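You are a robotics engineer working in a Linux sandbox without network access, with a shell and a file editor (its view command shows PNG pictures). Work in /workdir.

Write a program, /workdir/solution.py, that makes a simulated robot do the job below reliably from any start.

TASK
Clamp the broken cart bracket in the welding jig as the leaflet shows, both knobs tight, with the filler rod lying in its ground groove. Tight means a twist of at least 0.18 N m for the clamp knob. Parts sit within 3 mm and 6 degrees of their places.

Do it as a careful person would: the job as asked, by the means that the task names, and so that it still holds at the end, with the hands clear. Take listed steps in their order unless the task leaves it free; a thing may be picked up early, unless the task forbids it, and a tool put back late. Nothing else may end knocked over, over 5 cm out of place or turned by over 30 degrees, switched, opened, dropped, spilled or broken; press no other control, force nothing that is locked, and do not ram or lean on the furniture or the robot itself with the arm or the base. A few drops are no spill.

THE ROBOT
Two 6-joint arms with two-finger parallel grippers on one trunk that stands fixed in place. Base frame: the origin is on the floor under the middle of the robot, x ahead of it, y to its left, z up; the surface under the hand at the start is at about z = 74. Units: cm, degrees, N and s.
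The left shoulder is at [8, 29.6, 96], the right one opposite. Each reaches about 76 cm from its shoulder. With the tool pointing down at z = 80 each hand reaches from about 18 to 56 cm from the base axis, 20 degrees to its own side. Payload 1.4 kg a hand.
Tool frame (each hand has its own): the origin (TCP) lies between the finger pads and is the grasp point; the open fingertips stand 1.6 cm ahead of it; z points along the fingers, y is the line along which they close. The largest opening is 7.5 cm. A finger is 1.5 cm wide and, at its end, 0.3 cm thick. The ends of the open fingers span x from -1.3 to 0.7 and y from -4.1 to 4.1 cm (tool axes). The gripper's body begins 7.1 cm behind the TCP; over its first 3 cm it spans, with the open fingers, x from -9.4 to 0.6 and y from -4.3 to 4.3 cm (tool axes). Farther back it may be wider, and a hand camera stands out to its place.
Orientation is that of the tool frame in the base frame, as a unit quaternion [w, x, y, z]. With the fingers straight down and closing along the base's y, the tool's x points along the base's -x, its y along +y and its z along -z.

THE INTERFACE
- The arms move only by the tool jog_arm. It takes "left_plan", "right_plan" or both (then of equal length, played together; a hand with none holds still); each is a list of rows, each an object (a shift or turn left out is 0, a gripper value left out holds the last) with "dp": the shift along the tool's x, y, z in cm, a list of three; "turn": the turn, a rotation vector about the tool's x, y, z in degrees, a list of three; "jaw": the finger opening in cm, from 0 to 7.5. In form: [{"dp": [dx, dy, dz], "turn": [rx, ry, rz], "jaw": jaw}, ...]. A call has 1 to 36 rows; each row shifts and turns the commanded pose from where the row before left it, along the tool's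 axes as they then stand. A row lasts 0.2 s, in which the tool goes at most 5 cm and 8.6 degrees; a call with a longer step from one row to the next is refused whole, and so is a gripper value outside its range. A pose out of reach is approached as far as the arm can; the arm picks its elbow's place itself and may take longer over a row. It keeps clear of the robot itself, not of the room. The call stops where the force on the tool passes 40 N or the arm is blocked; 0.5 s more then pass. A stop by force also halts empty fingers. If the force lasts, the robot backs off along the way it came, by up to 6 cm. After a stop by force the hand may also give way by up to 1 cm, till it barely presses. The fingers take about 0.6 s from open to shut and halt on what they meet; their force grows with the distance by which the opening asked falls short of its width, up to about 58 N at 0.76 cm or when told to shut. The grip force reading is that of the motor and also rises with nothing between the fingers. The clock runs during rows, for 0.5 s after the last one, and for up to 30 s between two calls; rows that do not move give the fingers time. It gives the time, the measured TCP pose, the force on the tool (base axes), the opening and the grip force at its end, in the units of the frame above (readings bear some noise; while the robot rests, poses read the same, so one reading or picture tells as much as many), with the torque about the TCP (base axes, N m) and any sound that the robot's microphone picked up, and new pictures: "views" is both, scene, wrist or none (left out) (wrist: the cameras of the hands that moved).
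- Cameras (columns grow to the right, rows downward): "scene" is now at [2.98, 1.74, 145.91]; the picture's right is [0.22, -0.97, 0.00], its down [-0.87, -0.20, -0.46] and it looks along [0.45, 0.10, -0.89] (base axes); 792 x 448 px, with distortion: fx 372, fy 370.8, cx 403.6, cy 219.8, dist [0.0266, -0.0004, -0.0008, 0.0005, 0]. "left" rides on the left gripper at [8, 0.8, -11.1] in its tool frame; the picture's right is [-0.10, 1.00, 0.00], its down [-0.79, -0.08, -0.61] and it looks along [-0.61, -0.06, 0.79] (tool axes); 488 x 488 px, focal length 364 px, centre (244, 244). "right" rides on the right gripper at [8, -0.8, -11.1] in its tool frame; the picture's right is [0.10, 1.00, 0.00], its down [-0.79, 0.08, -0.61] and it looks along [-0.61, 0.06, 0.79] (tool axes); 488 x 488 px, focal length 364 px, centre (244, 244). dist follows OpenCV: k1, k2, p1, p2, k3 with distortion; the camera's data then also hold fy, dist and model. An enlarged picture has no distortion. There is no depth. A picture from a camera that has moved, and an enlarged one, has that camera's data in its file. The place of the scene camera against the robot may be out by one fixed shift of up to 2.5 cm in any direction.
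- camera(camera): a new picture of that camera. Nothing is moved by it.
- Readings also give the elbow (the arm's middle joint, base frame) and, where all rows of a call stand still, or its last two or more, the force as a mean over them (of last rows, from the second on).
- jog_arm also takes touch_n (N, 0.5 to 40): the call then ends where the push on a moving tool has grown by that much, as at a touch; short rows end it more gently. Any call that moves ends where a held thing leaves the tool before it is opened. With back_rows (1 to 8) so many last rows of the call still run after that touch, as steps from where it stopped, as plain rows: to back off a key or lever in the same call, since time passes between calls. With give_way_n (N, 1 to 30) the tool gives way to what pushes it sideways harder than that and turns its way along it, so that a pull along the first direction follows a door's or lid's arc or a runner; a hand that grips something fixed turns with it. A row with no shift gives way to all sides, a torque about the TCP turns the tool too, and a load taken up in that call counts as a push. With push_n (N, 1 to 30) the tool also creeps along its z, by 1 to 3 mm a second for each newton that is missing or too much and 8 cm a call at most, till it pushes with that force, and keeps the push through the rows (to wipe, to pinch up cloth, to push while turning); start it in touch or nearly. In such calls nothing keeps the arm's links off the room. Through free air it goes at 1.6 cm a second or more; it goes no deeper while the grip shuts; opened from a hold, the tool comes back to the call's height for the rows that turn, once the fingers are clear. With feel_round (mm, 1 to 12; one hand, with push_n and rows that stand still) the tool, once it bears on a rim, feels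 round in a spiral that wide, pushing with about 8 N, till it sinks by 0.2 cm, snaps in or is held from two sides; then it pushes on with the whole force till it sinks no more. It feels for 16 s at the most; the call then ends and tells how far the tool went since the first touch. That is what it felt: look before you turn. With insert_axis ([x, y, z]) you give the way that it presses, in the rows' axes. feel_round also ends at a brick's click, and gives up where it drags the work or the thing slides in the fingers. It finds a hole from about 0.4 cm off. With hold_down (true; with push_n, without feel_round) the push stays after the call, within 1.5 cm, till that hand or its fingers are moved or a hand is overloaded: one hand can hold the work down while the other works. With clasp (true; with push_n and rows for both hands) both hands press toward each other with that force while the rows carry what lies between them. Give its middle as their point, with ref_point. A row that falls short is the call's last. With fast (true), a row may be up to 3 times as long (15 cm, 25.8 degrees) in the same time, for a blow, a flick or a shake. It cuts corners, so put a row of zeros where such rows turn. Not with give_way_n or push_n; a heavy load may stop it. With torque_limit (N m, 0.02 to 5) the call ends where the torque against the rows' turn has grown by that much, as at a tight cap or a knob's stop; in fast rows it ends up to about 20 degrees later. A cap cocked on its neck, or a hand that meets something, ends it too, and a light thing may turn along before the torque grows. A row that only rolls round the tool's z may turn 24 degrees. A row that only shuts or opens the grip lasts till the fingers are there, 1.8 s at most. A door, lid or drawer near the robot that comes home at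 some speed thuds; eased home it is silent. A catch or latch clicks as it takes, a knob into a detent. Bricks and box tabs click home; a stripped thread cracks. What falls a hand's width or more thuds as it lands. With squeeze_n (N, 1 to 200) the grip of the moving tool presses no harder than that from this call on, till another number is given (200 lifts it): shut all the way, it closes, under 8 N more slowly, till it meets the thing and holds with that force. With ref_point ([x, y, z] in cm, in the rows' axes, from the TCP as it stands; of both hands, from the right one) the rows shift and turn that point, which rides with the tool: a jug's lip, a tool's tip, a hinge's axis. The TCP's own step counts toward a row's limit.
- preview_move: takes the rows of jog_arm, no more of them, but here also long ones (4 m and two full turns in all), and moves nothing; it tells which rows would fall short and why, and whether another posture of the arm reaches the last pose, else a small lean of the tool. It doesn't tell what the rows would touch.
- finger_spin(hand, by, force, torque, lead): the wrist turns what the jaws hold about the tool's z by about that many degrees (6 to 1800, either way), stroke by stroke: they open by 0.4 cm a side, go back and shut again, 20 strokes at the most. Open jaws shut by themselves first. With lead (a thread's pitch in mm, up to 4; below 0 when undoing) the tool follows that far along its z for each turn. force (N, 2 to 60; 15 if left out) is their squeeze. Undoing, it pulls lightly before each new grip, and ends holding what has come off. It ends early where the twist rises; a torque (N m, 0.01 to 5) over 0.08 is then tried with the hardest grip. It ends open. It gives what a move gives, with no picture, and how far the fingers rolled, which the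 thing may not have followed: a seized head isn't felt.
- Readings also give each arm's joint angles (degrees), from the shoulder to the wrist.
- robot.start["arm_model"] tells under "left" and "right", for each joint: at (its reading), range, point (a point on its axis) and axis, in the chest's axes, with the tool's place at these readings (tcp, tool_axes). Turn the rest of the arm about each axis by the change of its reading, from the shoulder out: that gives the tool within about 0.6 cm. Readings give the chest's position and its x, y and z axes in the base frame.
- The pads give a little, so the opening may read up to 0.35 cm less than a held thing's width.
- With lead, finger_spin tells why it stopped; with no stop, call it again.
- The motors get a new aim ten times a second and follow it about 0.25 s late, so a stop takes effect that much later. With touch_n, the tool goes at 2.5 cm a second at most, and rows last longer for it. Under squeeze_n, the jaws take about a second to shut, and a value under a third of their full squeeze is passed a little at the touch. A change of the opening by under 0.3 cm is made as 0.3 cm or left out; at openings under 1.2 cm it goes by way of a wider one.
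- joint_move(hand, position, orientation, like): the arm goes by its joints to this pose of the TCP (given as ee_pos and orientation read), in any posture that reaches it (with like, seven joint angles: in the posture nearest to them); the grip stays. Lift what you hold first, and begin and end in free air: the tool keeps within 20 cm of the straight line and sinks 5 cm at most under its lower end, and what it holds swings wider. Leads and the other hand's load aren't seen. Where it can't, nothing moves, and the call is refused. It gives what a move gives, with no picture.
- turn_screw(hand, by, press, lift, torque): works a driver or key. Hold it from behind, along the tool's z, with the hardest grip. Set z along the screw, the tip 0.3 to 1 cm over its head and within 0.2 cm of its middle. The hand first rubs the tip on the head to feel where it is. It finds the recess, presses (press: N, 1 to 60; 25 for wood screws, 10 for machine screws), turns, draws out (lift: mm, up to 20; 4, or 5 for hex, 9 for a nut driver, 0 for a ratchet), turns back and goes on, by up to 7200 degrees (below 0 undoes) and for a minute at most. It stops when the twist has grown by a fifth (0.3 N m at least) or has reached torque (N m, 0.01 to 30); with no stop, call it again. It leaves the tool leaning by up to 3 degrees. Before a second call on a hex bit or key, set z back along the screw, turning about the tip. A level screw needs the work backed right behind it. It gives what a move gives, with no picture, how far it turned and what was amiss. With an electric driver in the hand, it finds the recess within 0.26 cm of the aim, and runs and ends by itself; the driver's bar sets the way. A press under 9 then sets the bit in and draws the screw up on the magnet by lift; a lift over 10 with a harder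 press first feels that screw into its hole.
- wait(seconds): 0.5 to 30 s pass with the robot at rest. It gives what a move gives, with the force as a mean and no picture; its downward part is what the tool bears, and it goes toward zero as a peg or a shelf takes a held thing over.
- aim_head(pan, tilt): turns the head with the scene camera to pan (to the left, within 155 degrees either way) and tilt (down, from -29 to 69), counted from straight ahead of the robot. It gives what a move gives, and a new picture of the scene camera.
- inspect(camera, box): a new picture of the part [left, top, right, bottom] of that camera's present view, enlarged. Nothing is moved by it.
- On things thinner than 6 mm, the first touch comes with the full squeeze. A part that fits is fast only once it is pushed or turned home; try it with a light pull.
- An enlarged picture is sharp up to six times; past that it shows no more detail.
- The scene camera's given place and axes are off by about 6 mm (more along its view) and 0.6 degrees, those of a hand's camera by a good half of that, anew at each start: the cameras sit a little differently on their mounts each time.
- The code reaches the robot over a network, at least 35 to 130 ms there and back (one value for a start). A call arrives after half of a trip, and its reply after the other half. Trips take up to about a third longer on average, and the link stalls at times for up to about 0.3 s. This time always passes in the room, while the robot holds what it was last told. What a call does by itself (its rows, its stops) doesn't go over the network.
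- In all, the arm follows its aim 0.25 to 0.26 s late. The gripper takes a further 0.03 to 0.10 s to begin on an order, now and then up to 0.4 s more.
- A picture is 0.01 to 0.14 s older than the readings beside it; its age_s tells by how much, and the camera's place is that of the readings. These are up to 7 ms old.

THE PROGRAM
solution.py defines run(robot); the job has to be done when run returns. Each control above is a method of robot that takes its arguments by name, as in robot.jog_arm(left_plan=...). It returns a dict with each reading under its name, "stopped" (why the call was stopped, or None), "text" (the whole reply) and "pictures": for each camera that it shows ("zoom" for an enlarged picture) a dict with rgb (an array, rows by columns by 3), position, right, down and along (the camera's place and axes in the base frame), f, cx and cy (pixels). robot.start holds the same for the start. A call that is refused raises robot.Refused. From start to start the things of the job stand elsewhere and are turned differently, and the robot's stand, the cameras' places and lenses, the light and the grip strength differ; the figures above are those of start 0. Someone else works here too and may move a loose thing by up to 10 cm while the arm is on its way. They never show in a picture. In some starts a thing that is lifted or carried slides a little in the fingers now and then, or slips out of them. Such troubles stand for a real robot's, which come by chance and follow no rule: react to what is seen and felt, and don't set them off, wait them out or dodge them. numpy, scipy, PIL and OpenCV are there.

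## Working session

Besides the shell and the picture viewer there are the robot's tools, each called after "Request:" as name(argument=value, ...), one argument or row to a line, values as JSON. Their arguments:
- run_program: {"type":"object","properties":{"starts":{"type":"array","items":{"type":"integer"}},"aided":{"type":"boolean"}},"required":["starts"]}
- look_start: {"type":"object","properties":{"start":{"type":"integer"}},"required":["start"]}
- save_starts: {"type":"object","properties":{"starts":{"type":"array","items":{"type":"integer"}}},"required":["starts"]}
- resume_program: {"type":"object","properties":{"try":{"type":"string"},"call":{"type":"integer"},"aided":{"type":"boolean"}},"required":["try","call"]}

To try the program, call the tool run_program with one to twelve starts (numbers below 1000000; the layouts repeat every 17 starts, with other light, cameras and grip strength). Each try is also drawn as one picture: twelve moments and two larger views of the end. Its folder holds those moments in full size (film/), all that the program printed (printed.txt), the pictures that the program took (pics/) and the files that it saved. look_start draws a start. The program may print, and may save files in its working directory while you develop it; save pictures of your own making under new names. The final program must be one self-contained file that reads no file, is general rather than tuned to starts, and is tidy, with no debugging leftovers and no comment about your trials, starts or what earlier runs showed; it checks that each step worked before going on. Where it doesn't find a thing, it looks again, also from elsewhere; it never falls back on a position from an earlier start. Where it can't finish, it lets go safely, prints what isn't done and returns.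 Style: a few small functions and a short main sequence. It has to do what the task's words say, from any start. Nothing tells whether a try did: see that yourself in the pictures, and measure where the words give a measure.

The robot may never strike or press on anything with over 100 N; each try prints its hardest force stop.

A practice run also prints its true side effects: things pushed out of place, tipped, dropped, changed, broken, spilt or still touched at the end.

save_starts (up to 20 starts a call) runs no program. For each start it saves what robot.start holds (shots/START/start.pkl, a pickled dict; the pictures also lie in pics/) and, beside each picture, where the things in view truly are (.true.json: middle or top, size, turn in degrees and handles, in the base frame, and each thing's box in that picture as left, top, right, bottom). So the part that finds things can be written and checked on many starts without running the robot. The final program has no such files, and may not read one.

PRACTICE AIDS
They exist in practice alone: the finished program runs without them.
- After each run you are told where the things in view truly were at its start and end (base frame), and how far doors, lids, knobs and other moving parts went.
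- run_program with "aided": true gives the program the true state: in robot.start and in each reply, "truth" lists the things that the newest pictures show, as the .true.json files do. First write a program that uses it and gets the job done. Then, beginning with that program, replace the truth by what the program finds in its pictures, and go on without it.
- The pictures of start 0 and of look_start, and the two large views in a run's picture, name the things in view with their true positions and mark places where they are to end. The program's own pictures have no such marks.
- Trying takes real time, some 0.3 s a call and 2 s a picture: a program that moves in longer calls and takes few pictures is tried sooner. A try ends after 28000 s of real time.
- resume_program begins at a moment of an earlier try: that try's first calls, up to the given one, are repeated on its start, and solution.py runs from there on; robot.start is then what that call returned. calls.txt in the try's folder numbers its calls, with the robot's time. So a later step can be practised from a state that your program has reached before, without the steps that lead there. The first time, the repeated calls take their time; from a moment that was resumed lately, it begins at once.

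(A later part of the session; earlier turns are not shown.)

```bash
cd /workdir && cat src/d_vision.py src/e_survey.py
```

```text
# ---------------------------------------------------------------- pictures

BORDER = 150


class View:
    """A picture, the pose of its camera, how far that may be off, and what is known to stand in the way."""

    def __init__(self, picture, camera=None, slack=0.4):
        self.image = cv2.GaussianBlur(picture["rgb"].astype(np.float32), (0, 0), 0.7)
        self.gain = 150 / max(float(np.percentile(self.image, 95)), 30)
        self.image *= self.gain
        self.size = np.array(self.image.shape[1::-1])
        self.focal, self.centre = picture["f"], np.array([picture["cx"], picture["cy"]]) - 0.5
        self.camera = camera_pose(picture) if camera is None else camera
        self.slack, self.screen, self.maps = slack, Shape(), []

    def pixels(self, points):
        ahead = apply(inv(self.camera), points)
        return self.centre + self.focal * ahead[..., :2] / np.maximum(ahead[..., 2:], 1e-3)

    def ground(self, pixel, z):
        """The point at height z that a pixel shows."""
        ray = self.camera[:3, :3] @ np.r_[(pixel - self.centre) / self.focal, 1]
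        return self.camera[:3, 3] + ray * (z - self.camera[2, 3]) / ray[2]

    def colours(self, pixels):
        pixels = pixels.astype(np.float32)
        return cv2.remap(self.image, pixels[..., 0], pixels[..., 1], cv2.INTER_LINEAR, borderMode=cv2.BORDER_REPLICATE)

    def inside(self, pixels, border=3):
        return ((pixels > border) & (pixels < self.size - 1 - border)).all(-1)

    def scale(self, point):
        """Pixels to the cm at this point."""
        return self.focal / norm(point - self.camera[:3, 3])

    def visible(self, shape, others=Shape()):
        """The rows of the shape's edges that show in the picture."""
        edges, eye = shape.edges, self.camera[:3, 3]
        sight = eye - edges[:, :3]
        first, second = (sight * edges[:, 6:9]).sum(1) > 0, (sight * edges[:, 9:12]).sum(1) > 0
        edges = edges[((first ^ second) | (first & (edges[:, 12] > 0))) & self.inside(self.pixels(edges[:, :3]))]
        for screen, margin in ((shape, -0.03), (others, -0.03), (self.screen, 0.1)):
            edges = edges[~screen.hides(edges[:, :3], eye, margin)]
        return edges

    def trace(self, edges, T=np.eye(4)):
        """The places, pixels, picture normals and weights of edge rows at pose T."""
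        points = apply(T, edges[:, :3])
        pixels = self.pixels(points)
        along = 100 * (self.pixels(points + 0.01 * edges[:, 3:6] @ T[:3, :3].T) - pixels)
        return points, pixels, unit(along) @ [[0, 1], [-1, 0]], np.minimum(norm(along) * edges[:, 13] / 3, 1)

    def find_edges(self, pixels, normals, reach):
        """How many pixels along each normal the picture's edge lies, and how clear it is (0 to 1)."""
        steps = np.arange(-int(reach) - 3, int(reach) + 4)
        lines = pixels[:, None] + steps[:, None] * normals[:, None]
        sideways = (normals @ [[0, -1], [1, 0]])[:, None]
        profile = sum(self.colours(lines + s * sideways) for s in (-1.5, 0, 1.5)) / 3
        slope = norm(profile[:, 2:] - profile[:, :-2]) / np.sqrt(3)
        before, here, after = slope[:, :-2], slope[:, 1:-1], slope[:, 2:]
        peaks = np.where((here >= before) & (here > after), here, 0)
        best = np.arange(len(pixels)), (peaks * np.exp(-1.4 * (steps[2:-2] / reach) ** 2)).argmax(1)
        between = (after - before)[best] / np.maximum(2 * (2 * here - before - after)[best], 1e-3)
        return steps[2:-2][best[1]] + np.clip(between, -0.5, 0.5), peaks[best] ** 2 / (peaks[best] ** 2 + 64)

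    def edge_maps(self):
        """How much each pixel looks like an edge, for eight directions, with a border around the picture."""
        if not self.maps:
            image = cv2.GaussianBlur(self.image, (0, 0), 0.8)
            dx, dy = cv2.Sobel(image, -1, 1, 0) / 4, cv2.Sobel(image, -1, 0, 1) / 4
            slopes = [norm(dx * c + dy * s) for c, s in circle(1, angles=np.arange(8) * 22.5).astype(np.float32)]
            clear = [np.maximum(slopes[k] - slopes[k - 4], 0) ** 2 for k in range(8)]
            self.maps = [np.pad(cv2.GaussianBlur(m / (m + 150), (0, 0), 1.5), BORDER, constant_values=0.1) for m in clear]
        return self.maps

    def best_shift(self, edges, reach):
        """The shift in pixels that lays the most of these edge rows on edges of the picture, and its score."""
        _, pixels, normals, weights = self.trace(edges[::1 + len(edges) // 250])
        maps, reach = self.edge_maps(), min(reach, BORDER)
        directions = np.round(np.arctan2(normals[:, 1], normals[:, 0]) * 8 / np.pi).astype(int) % 8
        corners, total = pixels.round().astype(int) + BORDER - reach, np.zeros((2 * reach + 1,) * 2, np.float32)
        for (u, v), direction, weight in zip(corners.tolist(), directions.tolist(), weights.tolist()):
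            total += weight * maps[direction][v:v + 2 * reach + 1, u:u + 2 * reach + 1]
        _, score, _, place = cv2.minMaxLoc(total)
        return np.array(place) - reach, score / (weights.sum() + 1)


def camera_pose(picture):
    axes = np.array([picture["right"], picture["down"], picture["along"]]).T
    return pose(picture["position"], Rotation.from_matrix(axes).as_matrix())


def fit(shape, expected, views, covariance, reach=0.4, others=Shape(), start=None):
    """Lay the shape's edges on those of the pictures, near a pose that is known with that covariance.

    Gives the pose, the share of the edges that agree, and the information that the pictures hold.
    """
    T, prior = expected if start is None else start, np.linalg.inv(covariance)
    for step, narrowing in enumerate((1, 1, 0.7, 0.5, 0.35, 0.25, 0.15, 0.1, 0.1)):
        if step in (0, 3):
            seen = [Shape(view.visible(shape.at(T), others)).at(inv(T)).edges for view in views]
        information, pull, agreeing, total = np.zeros((6, 6)), prior @ motion_between(T, expected), 0, 5
        for view, edges in zip(views, seen):
            if len(edges):
                points, pixels, normals, weights = view.trace(edges, T)
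                span = max(2.5, reach * narrowing * view.scale(points.mean(0)))
                offsets, clear = view.find_edges(pixels, normals, span)
                rates = 100 * ((view.pixels(points[:, None] + 0.01 * np.eye(3)) - pixels[:, None]) * normals[:, None]).sum(2)
                slopes = np.c_[np.radians(np.cross(points - T[:3, 3], rates)), rates]
                trust = weights * clear / (1 + (2 * offsets / span) ** 2) ** 2
                information += slopes.T @ (slopes * trust[:, None])
                pull += slopes.T @ (trust * offsets)
                agreeing, total = agreeing + weights @ (clear * (abs(offsets) < 1.5)), total + weights.sum()
        T = moved(T, np.linalg.solve(information + prior, pull))
    return T, agreeing / total, information


def sweep(shape, expected, view, covariance, distance, turns=(0,), others=Shape()):
    """Like fit, for a shape that may be that far off across the picture, and turned in it."""
    place, sight = expected[:3, 3], unit(expected[:3, 3] - view.camera[:3, 3])
    depth, starts = apply(inv(view.camera), place)[2], [expected]
    for turn in turns:
        T = moved(expected, np.r_[turn * sight, 0, 0, 0])
        edges = view.visible(shape.at(T), others)
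        if len(edges):
            shift, _ = view.best_shift(edges, int(distance * view.scale(place)))
            starts.append(pose(view.camera[:3, :2] @ shift * depth / view.focal) @ T)
    fits = [fit(shape, expected, [view], covariance, 0.3 + distance / 10, others, T) for T in starts]
    return max(fits, key=lambda result: result[1])


def fuse(shape, expected, views, covariance, distance, others=Shape()):
    """Like sweep for several pictures, whose cameras may each be a little off. Gives the pose and its score."""
    T, opinions = expected, {}
    for view in views + views:
        if view in opinions:
            seen, score, information = fit(shape, T, [view], spread(2, 0.2), 0.25, others)
        else:
            seen, score, information = sweep(shape, T, view, covariance, distance, others=others)
        sight = np.r_[0, 0, 0, seen[:3, 3] - view.camera[:3, 3]] / 200
        doubt = np.linalg.inv(information / 6 + 1e-3 * np.eye(6)) + spread(0.3, view.slack) + np.outer(sight, sight)
        opinions[view] = seen, np.linalg.inv(doubt), score
        weighed = [(expected, np.linalg.inv(covariance), 0), *opinions.values()]
        pull = sum(weight @ motion_between(T, seen) for seen, weight, _ in weighed)
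        T = moved(T, np.linalg.solve(sum(weight for _, weight, _ in weighed), pull))
    return T, np.mean([score for _, _, score in opinions.values()])


def search(shape, period, view, place, reach):
    """The likeliest poses, at any heading, of a shape that lies within reach of a place on the table."""
    middle, scale = shape.middle(), view.scale(np.r_[place, TABLE])
    step = np.degrees(5 / (scale * norm(shape.corners() - middle)[..., None].max()))
    pixel = view.pixels(np.r_[place, TABLE])
    found = []
    for yaw in np.linspace(0, period, int(period / step) + 1, endpoint=False):
        def showing_at(pixel):
            return flat(*view.ground(pixel, TABLE + middle[2]), yaw) @ pose(-middle)

        edges = view.visible(shape.at(showing_at(pixel)))
        if len(edges) > 10:
            shift, score = view.best_shift(edges, int(reach * scale))
            found.append((score, showing_at(pixel + shift)))
    return sorted(found, key=lambda item: -item[0])


def enlarge(robot, camera, whole, point, width):
    """A new picture of what lies within this width around a point, out of a camera's whole view."""
    size = whole.size * np.clip(width * whole.scale(point) / whole.size[1], 1 / 6, 1)
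    corner = np.clip(whole.pixels(point) - size / 2, 0, whole.size - size)
    box = [int(round(n)) for n in (*corner, *(corner + size))]
    return robot.inspect(camera=camera, box=box)["pictures"]["zoom"]
# ---------------------------------------------------------------- the table as the head sees it

CELL = 0.25
CORNER = np.array([0.0, -66.0])
CELLS = np.stack(np.mgrid[CORNER[0]:92:CELL, CORNER[1]:66:CELL], -1)
NEAR = norm(abs(CELLS) - (6, 30)) < 80    # the cells that an arm may get to
TINTS = {"wood": (0, 0), "red": (0.62, -0.2), "copper": (0.32, -0.28), "blue": (-0.57, 0.68),
         "grey": (-0.16, 0.31), "green": (-0.85, -0.3)}
TRUNK = np.where(CELLS[..., 0] < 15.3, 85.0, TABLE)    # the height of the plate that the arms stand on
ON_TABLE = spread([0.01, 0.01, 4], [0.5, 0.5, 0.02])


def cells_under(points):
    mask = np.zeros(CELLS.shape[:2], np.uint8)
    hull = cv2.convexHull(((points[:, 1::-1] - CORNER[::-1]) * 16 / CELL).round().astype(np.int32))
    return cv2.fillConvexPoly(mask, hull, 1, shift=4) > 0


def height_map(shape):
    heights = np.full(CELLS.shape[:2], TABLE)
    for corners, _ in shape.solids:
        cells = cells_under(corners)
        heights[cells] = np.maximum(heights[cells], corners[:, 2].max())
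    return heights


def distances(mask):
    return cv2.distanceTransform((~mask).astype(np.uint8), cv2.DIST_L2, 3) * CELL


def grown(mask, distance):
    return distances(mask) <= distance


class Overview:
    """Pictures of the whole table, and the colour of each of its cells."""

    def __init__(self, views):
        self.views, self.eye = views, views[0].camera[:3, 3]
        points = np.dstack([CELLS, np.full(CELLS.shape[:2], TABLE)])
        rgb = np.zeros(points.shape, np.float32)
        for view in views:
            pixels = view.pixels(points)
            rgb = np.where(view.inside(pixels, 1)[..., None], view.colours(pixels) / view.gain, rgb)
        self.colours = logs = np.log(cv2.GaussianBlur(rgb, (0, 0), 0.6) + 4)
        tint = logs[..., ::2] - logs[..., 1:2]
        middle = (abs(CELLS - (44, 0)) < (14, 40)).all(-1)
        tint -= np.median(tint[middle], 0)
        nearest = norm(tint[..., None, :] - np.array(list(TINTS.values()))).argmin(-1)
        self.masks = {name: nearest == k for k, name in enumerate(TINTS)}
        plain = ((norm(cv2.GaussianBlur(tint, (0, 0), 1)) < 0.13)
                 & (ndimage.gaussian_gradient_magnitude(logs[..., 1], 2) < 0.035))
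        patches, _ = ndimage.label(~grown(~plain, 0.3))
        bright = logs[..., 1] > np.median(logs[middle, 1]) - 0.25
        table = np.bincount(patches[bright], minlength=patches.max() + 1) * CELL ** 2 > 60
        self.bare = grown(table[patches] & (patches > 0), 0.8)
        self.top = cells_under(CELLS[self.bare])

    def covered_by(self, shape):
        """The cells that the shape hides from the head."""
        def cast(points):
            return self.eye + (points - self.eye) * (TABLE - self.eye[2]) / (points[:, 2:] - self.eye[2])

        return np.any([cells_under(cast(corners)) for corners, _ in shape.solids], axis=0)

    def changed(self, colours):
        return norm(self.colours - colours) > 0.25

    def view_of(self, point):
        return min(self.views, key=lambda view: abs(view.pixels(point) / view.size - 0.5).max())

    def spots(self, mask, size, bare=0.35):
        """The middles of the patches of a mask that are about this wide, with that share of bare table around."""
        def share(cells, width):
            return cv2.GaussianBlur(cells.astype(np.float32), (0, 0), width / CELL, borderType=cv2.BORDER_REPLICATE)

        density = share(mask, size / 2) - share(mask, 2 * size)
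        peaks = (density == ndimage.maximum_filter(density, int(2 * size / CELL))) & (density > 0.1)
        return CELLS[peaks & (share(self.bare, 2 * size) >= bare) & NEAR]

    def find(self, kind, shape, taken):
        """The pose of a thing that stands upright on the table outside the taken cells, or None."""
        colour = ~self.bare if kind in HOLDERS else self.masks[COLOUR.get(kind, "grey")]
        best = (0.55, None)
        for spot in self.spots(colour & ~grown(taken, 0.4), 2):
            view = self.view_of(np.r_[spot, TABLE])
            for _, T in search(shape, PERIOD.get(kind, 360), view, spot, 3.2)[:2]:
                T, score, _ = fit(shape, T, self.views, ON_TABLE)
                cells = self.covered_by(shape.at(T))
                if score > best[0] and taken[cells].mean() < 0.3 and colour[cells].mean() > 0.4:
                    best = (score, T)
        DBG('   found', kind, best[0], None if best[1] is None else (best[1][:2, 3], round(heading(best[1]))))
        return best[1]

    def clutter(self, known):
        """A safe height for every cell, for what stands there besides the known things."""
        unknown = ~self.bare & ~grown(known, 1.3)
        unknown = grown(~grown(~unknown, 0.6), 0.8)
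        wide = grown(~grown(~unknown, 7), 10) & unknown
        heights = TABLE + np.where(wide, 40.0, np.where(unknown, 6.0, 0.0))
        front = (self.bare[:, abs(CELLS[0, :, 1]) < 30].mean(1) > 0.3).argmax() + int(1.5 / CELL)
        heights[:front] = TABLE + 40 * wide[front + int(4 / CELL)] * (abs(CELLS[0, :, 1]) > 40)
        return np.maximum(heights, TRUNK)
```

```bash
cd /workdir && cat src/f_arm.py src/g_bench.py
```

```text
# ---------------------------------------------------------------- the arms

UPPER_ARM, FOREARM = 26.4, 25.22
ERROR_SPREAD = np.r_[1.5, 1.2, 1.2, 4, 1.5, 1.5, 0.15, 0.25, 0.3, 0.3, 0.5, 0.5, 0.1, 2, 2, 1, 0.1, 0.1, 0.1]


def posture(side, T):
    """For tool poses: the joints' places and axes, and how many cm (or 5 degrees) are left to a limit."""
    x, z = T[..., :3, 0], T[..., :3, 2]
    base = np.broadcast_to([6.0, 30.0 * side, 96.0], x.shape)
    hand = T[..., :3, 3] - 16.63 * z - 4.4 * x
    out = unit((hand - base) * [1, 1, 0])
    across = np.cross(UP, out)
    link = unit(z - across * (z * across).sum(-1, keepdims=True))
    swivel = np.cross(across, link)
    shoulder, wrist = base + 2 * out, hand - 7.4 * link
    span, line = norm(wrist - shoulder)[..., None], unit(wrist - shoulder)
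    along = np.minimum((UPPER_ARM ** 2 - FOREARM ** 2 + span ** 2) / (2 * span), UPPER_ARM)
    elbow = shoulder + along * line + np.sqrt(np.maximum(UPPER_ARM ** 2 - along ** 2, 0)) * np.cross(line, across)

    def angle(a, b, axis):
        return np.degrees(np.arctan2((np.cross(a, b) * axis).sum(-1), (a * b).sum(-1)))

    spare = np.min([UPPER_ARM + FOREARM - span[..., 0],
                    (88 - abs(angle(wrist - elbow, link, across) - 13.76)) / 5,
                    (88 - abs(angle(link, z, swivel))) / 5,
                    (118 - abs(angle(swivel, x, z))) / 5], axis=0)
    places = np.stack([base, shoulder, elbow, wrist, hand, hand], -2)
    return places, np.stack([0 * x + UP, across, across, across, swivel, z], -2), spare


class Arm:
    """One arm. Its readings are off by errors that it learns from pictures; `pose` is the corrected one."""

    def __init__(self, robot, name):
        self.robot, self.name, self.side = robot, name, SIDE[name]
        self.base = np.array([6.0, 30.0 * self.side, 96.0])
        self.home = tool((22, 32 * self.side, 107), -25 * self.side, 36)
        self.mount = camera_pose({"position": [8.05, 0.78 * self.side, -11.05],
                                  "right": [-0.0975 * self.side, 0.9952, 0],
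                                  "down": [-0.787, -0.0771 * self.side, -0.612],
                                  "along": [-0.609, -0.0597 * self.side, 0.7908]})
        self.lens = robot.camera(camera=name)["pictures"][name]
        self.errors, self.sightings = np.zeros(len(ERROR_SPREAD)), []
        self.note(robot.start)
        self.aim, self.load = self.read, None

    def note(self, reply):
        w, x, y, z = reply[self.name + "_orientation"]
        self.read = pose(reply[self.name + "_ee_pos"], Rotation.from_quat([x, y, z, w]).as_matrix())
        self.opening = reply[self.name + "_width"]
        self.force = np.array(reply[self.name + "_wrist_force"])
        self.moment = np.array(reply[self.name + "_moment"])
        return reply

    @property
    def pose(self):
        return self.truly(self.read)

    @property
    def mean_pose(self):
        """The same on average: a stretched arm sways slowly about its aim."""
        return self.truly(self.aim if posture(self.side, self.aim)[2] < 0.6 else self.read)

    def truly(self, read, change=0):
        """The true poses for read ones.

        The errors are an offset of each joint, the sag of the middle joints, a turn and a shift of
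        the base, and a shift of the tool.
        """
        offsets, sag, base_turn, base_shift, shift = np.split(self.errors + change, [6, 10, 13, 16])
        places, axes, _ = posture(self.side, read)
        loads = (np.cross((read @ (-3, 0, -9, 1))[..., None, :3] - places, -UP) * axes).sum(-1) / 10
        turns, T = (offsets + np.r_[0, sag, 0] * loads)[..., None] * axes, read @ pose(shift)
        for k in reversed(range(6)):
            T = about(places[..., k, :], turns[..., k, :]) @ T
        return pose(base_shift) @ about(self.base, base_turn) @ T

    def reading_for(self, target):
        read = target
        for _ in range(3):
            read = read @ np.linalg.inv(self.truly(read)) @ target
        return read

    def spare(self, targets):
        """How much reach is left at these true poses."""
        return posture(self.side, self.reading_for(targets))[2]

    def eased(self, read, spare):
        """A read pose shifted or tipped in the arm's plane till it has that much reach left, as far as this helps."""
        while True:
            out = unit((read[:3, 3] - self.base) * (1, 1, 0))
            tips = about(read[:3, 3], np.outer((-0.3, 0.3), np.cross(UP, out)))
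            choices = np.array([np.eye(4), pose(-0.2 * out), pose(0.2 * out), *tips]) @ read
            spares = posture(self.side, choices)[2]
            if spares[0] > min(spare, spares.max() - 0.02):
                return read
            read = choices[spares.argmax()]

    def learn(self, seen, known, information):
        """Take into account that a thing at a known pose showed at another."""
        weight = np.linalg.inv(np.linalg.inv(information / 10 + 0.01 * np.eye(6)) + spread(0.15, 0.08))
        self.sightings.append((self.read, inv(self.pose) @ seen, known, weight))
        for _ in range(3):
            curvature, pull = np.diag(ERROR_SPREAD ** -2), -self.errors / ERROR_SPREAD ** 2
            for read, relative, known, weight in self.sightings:
                shown = self.truly(read) @ relative
                slopes = np.array([motion_between(shown, self.truly(read, change) @ relative) / 0.01
                                   for change in 0.01 * np.eye(len(ERROR_SPREAD))])
                curvature = curvature + slopes @ weight @ slopes.T
                pull = pull + slopes @ weight @ motion_between(shown, known)
            self.errors = self.errors + np.linalg.solve(curvature, pull)

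    def look(self, point=None, width=None):
        """A picture from the hand: the whole of it, or a part this wide around a point."""
        camera = self.pose @ self.mount
        if point is None:
            picture = self.robot.camera(camera=self.name)["pictures"][self.name]
        else:
            picture = enlarge(self.robot, self.name, View(self.lens, camera), point, width)
        view = View(picture, camera, 0.12)
        view.screen = (fingers(self.opening) + PALM).at(self.pose)
        return view

    def viewpoint(self, point, yaw, tilt, distance):
        """The tool pose from which the hand's camera sees a point clear of the fingers."""
        T = tool((0, 0, 0), yaw, tilt)
        return pose(point - apply(T @ self.mount, distance * unit(UP - Y / 4))) @ T

    def reaches(self, aims):
        """Whether the arm can go through these read poses."""
        rows = rows_through([self.read, *aims[:-1:1 + len(aims) // 30], aims[-1]])
        return "short" not in self.robot.preview_move(**{self.name + "_plan": rows})["text"]

    def follow(self, aims, rest=1, jaw=None, **options):
        """Lead the arm's aim through these read poses, a row each, and let it rest: longer where it is stretched."""
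        rest += 10 * (len(aims) > 0 and posture(self.side, aims[-1])[2] < 1.2)
        aims = [self.aim, *aims] + [(aims or [self.aim])[-1]] * rest
        rows = rows_through(aims)
        if jaw is not None:
            rows[0]["jaw"] = float(np.clip(jaw, 0, 7.5))
        for first in range(0, len(rows), 36):
            reply = self.note(self.robot.jog_arm(**{self.name + "_plan": rows[first:first + 36]}, **options))
            if self.load and ("left the tool" in (reply["stopped"] or "") or self.opening < 0.2):
                DBG('   DROP', self.load.kind, self.opening, tool_numbers(self.pose))
                self.load.pose, self.load, self.aim = self.pose @ self.load.hold, None, self.read
                raise Trouble("a part slipped out of the fingers")
            if reply["stopped"] or "out of reach" in reply["text"]:
                DBG('   short', [l for l in reply["text"].split(chr(10)) if 'row' in l], motion_between(self.read, aims[-1]))
                self.aim = self.read
                return False
        self.aim = aims[-1]
        return True

    def way(self, targets, spare=0.5):
        """The aims that lead through these true poses, bent where the arm would have too little reach left."""
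        ends = [self.read] + [self.reading_for(T) for T in targets]
        aims = [self.read] + [self.eased(aim, spare) for A, B in zip(ends, ends[1:]) for aim in path_between(A, B)]
        return [aim for A, B in zip(aims, aims[1:]) for aim in path_between(A, B, 1.45)]

    def move(self, *targets, spare=0.5, **options):
        self.aim = self.read
        return self.follow(self.way(targets, spare), **options)

    def nudge(self, target, origin=None, pace=0.3, **options):
        """Move the aim by as much as lies between two true poses; the first is the hand's if left out."""
        start = self.read if origin is None else self.reading_for(origin)
        end = moved(self.aim, motion_between(start, self.reading_for(target)))
        return self.follow(path_between(self.aim, self.eased(end, 0.15), pace), **options)

    def grip(self, opening, **options):
        self.load = None
        self.follow([], jaw=opening, **options)


def rows_through(poses):
    steps = [inv(A) @ B for A, B in zip(poses, poses[1:])]
    return [{"dp": step[:3, 3].tolist(), "turn": rotvec(step[:3, :3]).tolist()} for step in steps]


def path_between(A, B, pace=1.0):
    """Tool poses from A to B that keep a held thing level, a row apart."""
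    a, b = tool_numbers(A), tool_numbers(B)
    count = int(max(norm((b - a)[:3]) / 3.2, norm((b - a)[3:]) / 5.5) / pace) + 1
    shares = np.linspace(0, 1, count + 1)[1:]
    shares -= np.sin(2 * np.pi * shares) / 20
    return [tool(n[:3], *n[3:]) for n in a + shares[:, None] * (b - a)]
# ---------------------------------------------------------------- the bench

class Thing:
    """A part or a holder. `pose` is where it was last, and `seen` whether it is known to be there now.

    `examined` is whether that comes from a close look, `sighting` its pose and the table's colours
    when it was last seen, `seat` the holder and the slot that it is in, `hold` its pose in the frame
    of the tool that has it, and `failed` the arms and grasps with which moving it has gone wrong.
    """

    def __init__(self, kind, seat=None):
        self.kind, self.shape, self.seat = kind, SHAPES[kind], seat
        self.pose, self.seen, self.examined, self.placed = None, False, False, False
        self.sighting, self.hold, self.failed = None, None, []

    def astray(self):
        """Whether it may have fallen or rolled, so that only a close look tells how it lies."""
        if self.pose is None or self.seat or self.placed:
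            return False
        return self.kind in ("pin", "rod") or self.pose[2, 2] < 0.99 or self.pose[2, 3] > TABLE + 0.3


class Bench:
    """The robot and what it knows of the jig, the parts and the table."""

    def __init__(self, robot):
        self.robot = robot
        self.arms = [Arm(robot, name) for name in SIDE]
        self.jig, self.head, self.head_error = None, None, np.eye(4)
        self.table, self.clutter, self.first_colours = None, None, None
        self.things = [Thing(kind) for kind in ("block", "heel", "strap", "strap", "round", "square", "knob", "knob")]
        for kind, (content, slots) in HOLDERS.items():
            holder = Thing(kind)
            self.things += [holder] + [Thing(content, (holder, slot)) for slot in slots]

    def other(self, arm):
        return self.arms[arm is self.arms[0]]

    def look(self, point, width):
        """A picture from the head of what lies within this width around a point."""
        picture = enlarge(self.robot, "scene", self.head, np.asarray(point, float), width)
        return View(picture, self.head_error @ camera_pose(picture))

    def overview(self):
        corners = self.head.pixels(np.array([[x, y, TABLE] for x in (16, 84) for y in (-56, 56)]))
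        low, high = np.maximum(corners.min(0), 0), np.minimum(corners.max(0), self.head.size)
        views = []
        for tile in itertools.product((0, 0.47), repeat=2):
            corner = low + tile * (high - low)
            box = [int(n) for n in (*corner, *(corner + 0.53 * (high - low)))]
            picture = self.robot.inspect(camera="scene", box=box)["pictures"]["zoom"]
            views.append(View(picture, self.head_error @ camera_pose(picture)))
        return Overview(views)

    def find_jig(self):
        """Find the jig, and put the head camera's pose right by it."""
        for pan, tilt in ((0, 58), (8, 54), (-8, 62)):
            self.head = View(self.robot.aim_head(pan=pan, tilt=tilt)["pictures"]["scene"])
            overview, shape = self.overview(), SHAPES["jig"]
            guesses = [T for spot in overview.spots(overview.masks["grey"], 8)
                       for _, T in search(shape, 360, self.head, spot, 6)[:2]]
            fits = [fit(shape, T, overview.views, spread([0.5, 0.5, 4], [1, 1, 1.5]), 0.8) for T in guesses]
            seen, score, _ = max(fits, key=lambda result: result[1], default=(None, 0, None))
            if score > 0.55:
                seen, _, _ = fit(shape, seen, [self.look(seen[:3, 3] + 2 * UP, 19)], spread(0.5, 1))
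                self.jig = flat(*seen[:2, 3], TABLE, heading(seen))
                self.head_error = self.jig @ inv(seen)
                self.head.camera = self.head_error @ self.head.camera
                return
        raise Trouble("the jig was not found")

    def survey(self):
        """Find the loose things, where they were or else anywhere on the table."""
        self.table = self.overview()
        if self.first_colours is None:
            self.first_colours = self.table.colours
        loose = [thing for thing in self.things if not thing.placed and not thing.seat]
        for thing in loose:
            self.record(thing, None)
            if thing.pose is not None and not thing.astray():
                T, score, _ = fit(self.filled(thing), thing.pose, self.table.views, ON_TABLE)
                self.record(thing, T if score > 0.55 else None)
        for thing in loose:
            if not thing.seen and not thing.astray():
                self.record(thing, self.table.find(thing.kind, self.filled(thing), self.taken()))
        self.clutter = self.table.clutter(self.taken())

    def record(self, thing, T):
        """Note that a thing, with what is in it, was seen at a pose, or not seen."""
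        for each, slot in [(thing, np.eye(4))] + [(content, content.seat[1]) for content in self.contents(thing)]:
            each.seen, each.examined = T is not None, False
            if each.seen:
                each.pose, each.sighting = T @ slot, (T @ slot, self.table.colours)

    def scene(self, without=None):
        """The shape of the jig and of all things that are seen."""
        return sum((t.shape.at(t.pose) for t in self.things if t.seen and t is not without), SHAPES["jig"].at(self.jig))

    def taken(self):
        return self.table.covered_by(self.scene())

    def twins(self, thing):
        return [other for other in self.things if other.seen and other.kind == thing.kind and other is not thing]

    def contents(self, holder):
        return [thing for thing in self.things if thing.seat and thing.seat[0] is holder]

    def filled(self, holder):
        return sum((thing.shape.at(thing.seat[1]) for thing in self.contents(holder)), holder.shape)

    def heights(self, without=None):
        """How high everything but this thing stands in each cell."""
        return np.maximum(self.clutter, height_map(self.scene(without)))

    def fixture(self, without=None):
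        """The jig with the parts that are in it, in its own frame."""
        return sum((t.shape.at(inv(self.jig) @ t.pose) for t in self.things if t.placed and t is not without),
                   SHAPES["jig"])


def calibrate_camera(arm):
    """Find where the hand's camera sits from the fingers in its pictures."""
    covariance = spread(0.25, 0.35)
    for opening in (6.5, 4, 1.5):
        arm.grip(opening)
        view = arm.look()
        view.screen, view.size[1] = Shape(), 320
        seen, score, information = sweep(fingers(arm.opening), arm.pose, view, covariance, 0.8)
        DBG('mount', arm.name, opening, arm.opening, score, (inv(seen) @ view.camera)[:3, 3], view=view, shapes=[fingers(arm.opening).at(seen)])
        if score > 0.3:
            arm.mount = inv(seen) @ view.camera
            covariance = np.linalg.inv(np.linalg.inv(covariance) + information / 10)


def sight_jig(bench, arm, view, distance, turns=(0,)):
    seen, score, information = sweep(bench.fixture(), bench.jig, view, spread(3, 3), distance, turns)
    DBG('jig', arm.name, score, motion_between(bench.jig, seen), view=view, shapes=[bench.fixture().at(seen)])
    if score > 0.4:
        arm.learn(seen, bench.jig, information)
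    return score > 0.4


def calibrate(bench, arm):
    """Learn the arm's errors by looking at the jig from several sides."""
    middle = bench.jig[:3, 3] + 3 * UP
    sight_jig(bench, arm, arm.look(middle, 55), 10, (-6, -3, 0, 3, 6))
    for k, (yaw, tilt, distance) in enumerate(((35, 20, 36), (5, 20, 28), (80, 20, 26), (30, 35, 25))):
        if not arm.move(arm.viewpoint(middle, -yaw * arm.side, tilt, distance), spare=3, rest=8):
            arm.follow([], rest=15)
        if k == 0:
            calibrate_camera(arm)
            arm.grip(7.5)
        sight_jig(bench, arm, arm.look(), 4, (-3, 0, 3))
    arm.move(arm.home, rest=4, jaw=3)
```

```bash
cd /workdir && cat src/h_plan.py
```

```text
# ---------------------------------------------------------------- planning

TALL = TABLE + 20
PINCH = np.array([-0.15, 0, 1.1])
# The hand comes to `start` in the thing's frame, where the thing spans that much, and holds it with `grasp`.
Move = collections.namedtuple("Move", "cost thing arm start span opening grasp width end final", defaults=[None] * 9)


def surface(shape, spacing):
    """Points all over the solids of a shape."""
    points = np.vstack([a + share * (corners - a) for corners, _ in shape.solids
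                        for a in corners for share in np.linspace(0, 0.5, 7)])
    points = np.vstack([shape.corners(), points])
    return points[np.unique((points / spacing).round(), axis=0, return_index=True)[1]]


def widened(heights, distance):
    size = 2 * round(distance / CELL) + 1
    return cv2.dilate(heights, cv2.getStructuringElement(cv2.MORPH_ELLIPSE, (size, size)))


def sample(heights, poses, points):
    """For each pose and each of its points: the point's height, and the height of what stands there."""
    places = poses[:, :3, :3] @ points.T + poses[:, :3, 3:]
    cells = [np.clip(((places[:, k] - CORNER[k]) / CELL + 0.5).astype(int), 0, heights.shape[k] - 1) for k in (0, 1)]
    return places[:, 2], heights[cells[0], cells[1]]


def room(heights, poses, points):
    return np.subtract(*sample(heights, poses, points)).min(1)


def shifted(poses, shifts):
    poses = poses.copy()
    poses[:, :3, 3] += shifts
    return poses


BODY = surface(PALM + CAMERA_BOX, 3)
TIPS = {s: surface(finger, 0.7) for s, finger in FINGERS.items()}


def finger_room(heights, tools, openings):
    return np.minimum(*(room(heights, shifted(tools, s * np.c_[openings] / 2 * tools[:, :3, 1]), tips)
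                        for s, tips in TIPS.items()))


def centred(tools, shape):
    """Tool poses shifted to the middle of what lies between their fingers, and its width; inf if the palm hits."""
    x, y, z = ((shape.edges[::2, :3] - tools[:, None, :3, 3]) @ tools[:, :3, :3]).T
    between = (z < 1.7) & (x < 0.7) & (x > 0.728 * z - 2)
    low, high = np.where(between, y, 9).min(0), np.where(between, y, -9).max(0)
    hit = ((z < -4.5) & (x < 1.2) | (z < -8.5)).any(0) | (high < low)
    return shifted(tools, np.c_[low + high] / 2 * tools[:, :3, 1]), np.where(hit, np.inf, high - low)


def pinching(point, yaw, tilt):
    """The tool pose that pinches a point over the ground, with the fingertips a little lower."""
    T = tool((0, 0, 0), yaw, tilt)
    height = max(point[2] - 0.75, 0.05) - apply(T, FINGERS[1].corners())[:, 2].min()
    return pose((*(point - apply(T, PINCH))[:2], height)) @ T


@functools.cache
def grasps_for(kind, fallen):
    """Tool poses in a part's frame, with their widths and prices, for each way in which it may lie."""
    rows = []
    for rest, (point, axis, price) in itertools.product(rests(kind, fallen), GRIPS[kind]):
        closing = rest[:3, :3] @ axis
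        if abs(closing[2]) < 0.1:
            grasps = [inv(rest) @ pinching(apply(rest, np.array(point)), bearing(closing) + side, tilt)
                      for side in (-90, 90) for tilt in (*range(-40, 56, 5), 58)]
            grasps, widths = centred(np.array(grasps), SHAPES[kind])
            rows += [(grasp, width, price) for grasp, width in zip(grasps, widths) if width < widths.min() + 0.1]
    return [np.array(column) for column in zip(*rows)]


class Planner:
    """Chooses the hand and the grasp for a thing, from what the arms reach and what stands in the way.

    A table of costs has a row for each arm and a column for each grasp.
    """

    def __init__(self, bench, thing):
        self.bench, self.thing, self.points = bench, thing, surface(thing.shape, 0.7)
        self.heights = {distance: widened(bench.heights(thing), distance) for distance in (0.25, 0.75, 1.5)}
        own = thing.seen and grown(cells_under(apply(thing.pose, self.points)), 2.5)
        self.free = distances((self.heights[0.25] > TABLE + 0.1) | ~(bench.table.bare | own))

    def costs(self, tools, widths, rises, lean=0.45):
        """The table for these tool poses, which the hand comes down to from that much higher."""
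        table = np.full((2, len(tools)), np.inf)
        rows = np.flatnonzero((tools[:, 2, 2] < -0.17) & (abs(tools[:, 2, 1]) < lean) & (widths < 6.5))
        rows = rows[finger_room(self.heights[0.25], tools[rows], widths[rows] + 0.5) > -0.05]
        rows = rows[room(self.heights[0.75], tools[rows], BODY) > 0.25]
        if len(rows):
            tools, above = tools[rows], shifted(tools, np.c_[rises] * UP)[rows]
            spare = np.array([np.minimum(arm.spare(tools), arm.spare(above)) for arm in self.bench.arms])
            table[:, rows] = (np.where(spare > 0.3, 4 * np.exp(-abs(spare) / 1.5), np.inf)
                              + ((np.degrees(np.arcsin(-tools[:, 2, 0])) - 18) / 42) ** 2
                              + 0.7 * (finger_room(self.heights[0.75], tools, widths[rows] + 0.5) < -0.05)
                              + 1.0 * (room(self.heights[1.5], tools, BODY) < 1.5)
                              + 0.2 * np.maximum(20 - (tools[:, 0, :3] @ BODY.T).min(1) - tools[:, 0, 3], 0))
        return table

    def lying_costs(self, T, tools=None, widths=None):
        """The table for the thing lying at a pose: with its grasps, or with these tool poses."""
        tools, widths = (T @ self.grasps, self.widths) if tools is None else (tools, widths)
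        return self.costs(tools, widths, apply(T, self.points)[:, 2].max() + 4 - tools[:, 2, 3])

    def goal_costs(self, goal, rise):
        turns = (0, -STROKE / 2, -STROKE) if self.thing.kind == "knob" else (0,)
        tables = [self.costs(goal @ flat(yaw=turn) @ self.grasps, self.widths, rise) for turn in turns]
        steep = abs((goal @ self.grasps)[:, 2, 0]) > 0.83
        return np.where(steep, np.inf, np.max(tables, axis=0))

    def spots(self, fallen):
        """Poses on free parts of the table in which the thing could be put down."""
        good = (self.free > 3) & (abs(CELLS - (40, 0)) < (17, 36)).all(-1)
        places = CELLS[good][np.argsort(-self.free[good])]
        places = places[np.unique(places // 10, axis=0, return_index=True)[1]]
        yaws = range(0, 360 if fallen else PERIOD.get(self.thing.kind, 360), 30)
        spots = np.reshape([flat(*place, TABLE, yaw) @ rest for rest in rests(self.thing.kind, fallen)
                            for place in places for yaw in yaws], (-1, 4, 4))
        return spots[sample(self.free, spots, self.points)[1].min(1) > 1.5]

    def onward(self, spots, goal_table):
        """For each spot, the table for putting the thing down there and for all the moves that follow."""
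        tables = np.array([self.lying_costs(spot) for spot in spots])
        tables += 3 * (spots[:, 2, 2, None, None] < 0.9)
        ends = goal_table
        for _ in range(3):
            onward = tables + 2 + (tables + self.prices + ends).min((1, 2), keepdims=True)
            ends = np.minimum(goal_table, onward.min(0))
        return onward

    def starts(self, twist):
        """The tool poses, spans and table for taking the thing with fingers that twist it round as they close."""
        T = self.thing.pose
        tools = T @ self.grasps
        twisted = flat(yaw=twist) @ tools
        tools, spans = centred(shifted(twisted, ((tools - twisted) @ np.r_[PINCH, 1])[:, :3]), self.thing.shape.at(T))
        table = self.lying_costs(T, tools, spans + 0.5 * bool(twist)) + self.prices + abs(twist) / 10
        if twist:
            table[:, room(self.heights[0.25], tools @ np.linalg.inv(self.grasps), self.points) < -0.3] = np.inf
        return tools, spans, table

    def cheapest(self, twists, ends, tables, final):
        """The best move to one of these ends that the arm confirms it can reach."""
        tools, spans, starts = map(np.array, zip(*map(self.starts, twists)))
        for _ in range(80):
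            totals = starts.min(0) + tables.min(0)
            side, k = np.unravel_index(totals.argmin(), totals.shape)
            arm, t, n = self.bench.arms[side], starts[:, side, k].argmin(), tables[:, side, k].argmin()
            if totals[side, k] == np.inf:
                break
            openings = spans[t, k] + np.array([0.7, 1.2, 1.8])
            opening = openings[(finger_room(self.heights[0.25], tools[t, [k] * 2], openings[1:]) > -0.05).sum()]
            if not confirmed(arm, tools[t, k], opening):
                starts[t, side, k] = np.inf
            elif not confirmed(arm, ends[n] @ self.grasps[k], self.widths[k] + 1.5):
                tables[n, side, k] = np.inf
            else:
                return Move(totals[side, k], self.thing, arm, inv(self.thing.pose) @ tools[t, k], spans[t, k],
                            opening, self.grasps[k], self.widths[k], ends[n], final)
        return Move(np.inf)

    def push(self, turn, remaining):
        """The best move that pushes the thing one way with shut fingers, to where they can take it."""
        T, middle = self.thing.pose, self.thing.shape.middle()
        way, points = flat(yaw=heading(T) + turn)[:3, 0], apply(T, self.points)
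        path = np.array([pose(length * way) @ T for length in range(1, 6)])
        if (room(-widened(-self.heights[0.25], 0.5), path, self.points).min() > -0.3
                and sample(self.free * ~grown(~self.bench.table.top, 3), path, middle[None])[1][-1] > 0.7):
            tools = np.array([raised(pinching(np.r_[apply(T, middle)[:2], 1.05], bearing(way) + yaw, tilt), TABLE)
                              for yaw in range(0, 360, 90) for tilt in (0, 15, 30)])
            tips = np.array([apply(each, np.vstack(list(TIPS.values()))) for each in tools])
            front = np.where(tips[..., 2] < points[:, 2].max() + 0.3, tips @ way, -np.inf).max(1)
            tools = shifted(tools, np.outer((points @ way).min() - 0.5 - front, way))
            table = np.maximum(*(self.costs(shifted(tools, length * way), np.zeros(len(tools)), 5) for length in (0, 5.5)))
            table += 3 + bool(turn % 90) + (self.lying_costs(path[-1]) + self.prices + remaining).min()
            for side, k in zip(*np.unravel_index(table.argsort(None)[:4], table.shape)):
                if table[side, k] < np.inf and confirmed(self.bench.arms[side], tools[k], 0):
                    return Move(table[side, k], self.thing, self.bench.arms[side], inv(T) @ tools[k], end=path[-1])
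        return Move(np.inf)

    def pull(self, arm, side, remaining):
        """The move that draws a far knob nearer by its rim. On its side the hand reaches farthest."""
        T = self.thing.pose
        out = flat(*T[:3, 3], bearing(T[:3, 3] - arm.base))
        tools = np.array([out @ tool((-back, 0, 2.5), -90 * side, 0, 68 * side) for back in (3.4, 1.8, 6, 9, 12)])
        end = pose(-8 * out[:3, 0]) @ T
        cost = self.costs(tools, np.full(len(tools), 2.5), 5, 1)[self.bench.arms.index(arm)].max()
        cost += 1 + (self.lying_costs(end) + self.prices + remaining).min()
        if cost < np.inf and confirmed(arm, tools[1], 3):
            return Move(cost, self.thing, arm, inv(T) @ tools[0], opening=3, end=end)
        return Move(np.inf)

    def plan(self, goals, rise):
        """The next move toward one of the goals: straight there, to a spot for a new grasp, a pull or a push."""
        fallen = self.thing.pose[2, 2] < 0.9
        self.grasps, self.widths, prices = grasps_for(self.thing.kind, fallen)
        self.prices = np.array([prices, prices], float)
        for arm, grasp in self.thing.failed:
            self.prices[self.bench.arms.index(arm)] += abs(self.grasps - grasp).max((1, 2)) < 0.3
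        tables = np.array([np.where(prices < DEAR, self.goal_costs(goal, rise), np.inf) for goal in goals])
        moves = [self.cheapest([0], goals, tables, True)]
        spots = self.spots(fallen)
        if moves[0].cost > 4.5 and len(spots):
            onward = self.onward(spots, np.min(tables, axis=0))
            moves.append(self.cheapest([0, -15, 15, -30, 30, -45, 45], spots, onward, False))
            remaining = np.min([*tables, *onward], axis=0)
            if self.thing.kind == "knob" and not self.thing.astray():
                moves += [self.pull(arm, side, remaining) for arm in self.bench.arms for side in (1, -1)]
            if min(move.cost for move in moves) == np.inf and self.thing.pose[2, 3] < TABLE + 3 and not self.thing.seat:
                moves += [self.push(turn, remaining) for turn in range(0, 360, 30)]
        return min(moves, key=lambda move: move.cost)


def confirmed(arm, T, opening):
    """Whether the arm's own check lets it come down to a tool pose, with room toward the trunk for this opening."""
    margin = (0.6 + abs(T[0, 1]) * max(opening - arm.opening, 0) / 2) * (T[0, 3] < 38)
    return arm.reaches([pose((-margin, 0, z)) @ arm.reading_for(T) for z in (4, -0.3)])


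def goal_poses(bench, kind, goal):
    """The poses of a part that fill its place, from where the fingers let go of it."""
    yaws = range(0, 36, 12) if kind == "knob" else range(0, 360, 360 if kind == "pin" else PERIOD.get(kind, 360))
    return [bench.jig @ pose(RELEASE.get(kind, 0)) @ goal @ flat(yaw=yaw) for yaw in yaws]


def route(bench, arm, target):
    """The poses of a way up, across and down to a tool pose, around what is too tall to pass over; or None."""
    def between(T, near, far):
        out = (T[:3, 3] - arm.base) * (1, 1, 0)
        return pose(unit(out) * np.clip(norm(out), near, far) - out) @ T

    load = [apply(arm.load.hold, surface(arm.load.shape, 1))] if arm.load else []
    points = np.vstack([BODY, *(tips + 3.75 * s * Y for s, tips in TIPS.items()), *load])
    heights, walls, routes = widened(bench.heights(arm.load), 2.5), distances(bench.clutter >= TALL), []
    for limits in ((), (30, 54), (34, 47), (36, 40)):
        ends = [arm.pose, *(between(T, *limits) for T in (arm.pose, target) if limits), target]
        path = np.array([T for A, B in zip(ends, ends[1:]) for T in [A, *path_between(A, B, 0.5)]])
        own, under = sample(heights, path, points)
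        cruise = (path[:, 2, 3] + np.where(under < TALL, under + 3 - own, -20).max(1)).max()
        elbows = posture(arm.side, arm.reading_for(path))[0][:, 2]
        gaps = np.minimum(sample(walls, path, points)[1].min(1), sample(walls, np.eye(4)[None], elbows)[1][0] - 6)
        risk = (np.maximum(3 - gaps, 0) ** 2).sum()
        routes.append((risk, [raised(T, max(0, cruise - T[2, 3])) for T in ends] + [target]))
    routes.sort(key=lambda pair: pair[0])
    for risk, ends in routes:
        DBG('   travel', arm.name, tool_numbers(target), 'risk', risk, len(ends), 'cruise', ends[-2][2, 3])
        if risk < routes[0][0] + 8 and arm.reaches(arm.way(ends)):
            return ends


def travel(bench, arm, target, **options):
    ends = route(bench, arm, target)
    if not (ends and arm.move(*ends, **options)):
        raise Trouble(f"the {arm.name} arm did not get to where it should")


def go_home(bench, arm):
    travel(bench, arm, arm.home)
    arm.grip(3)
```

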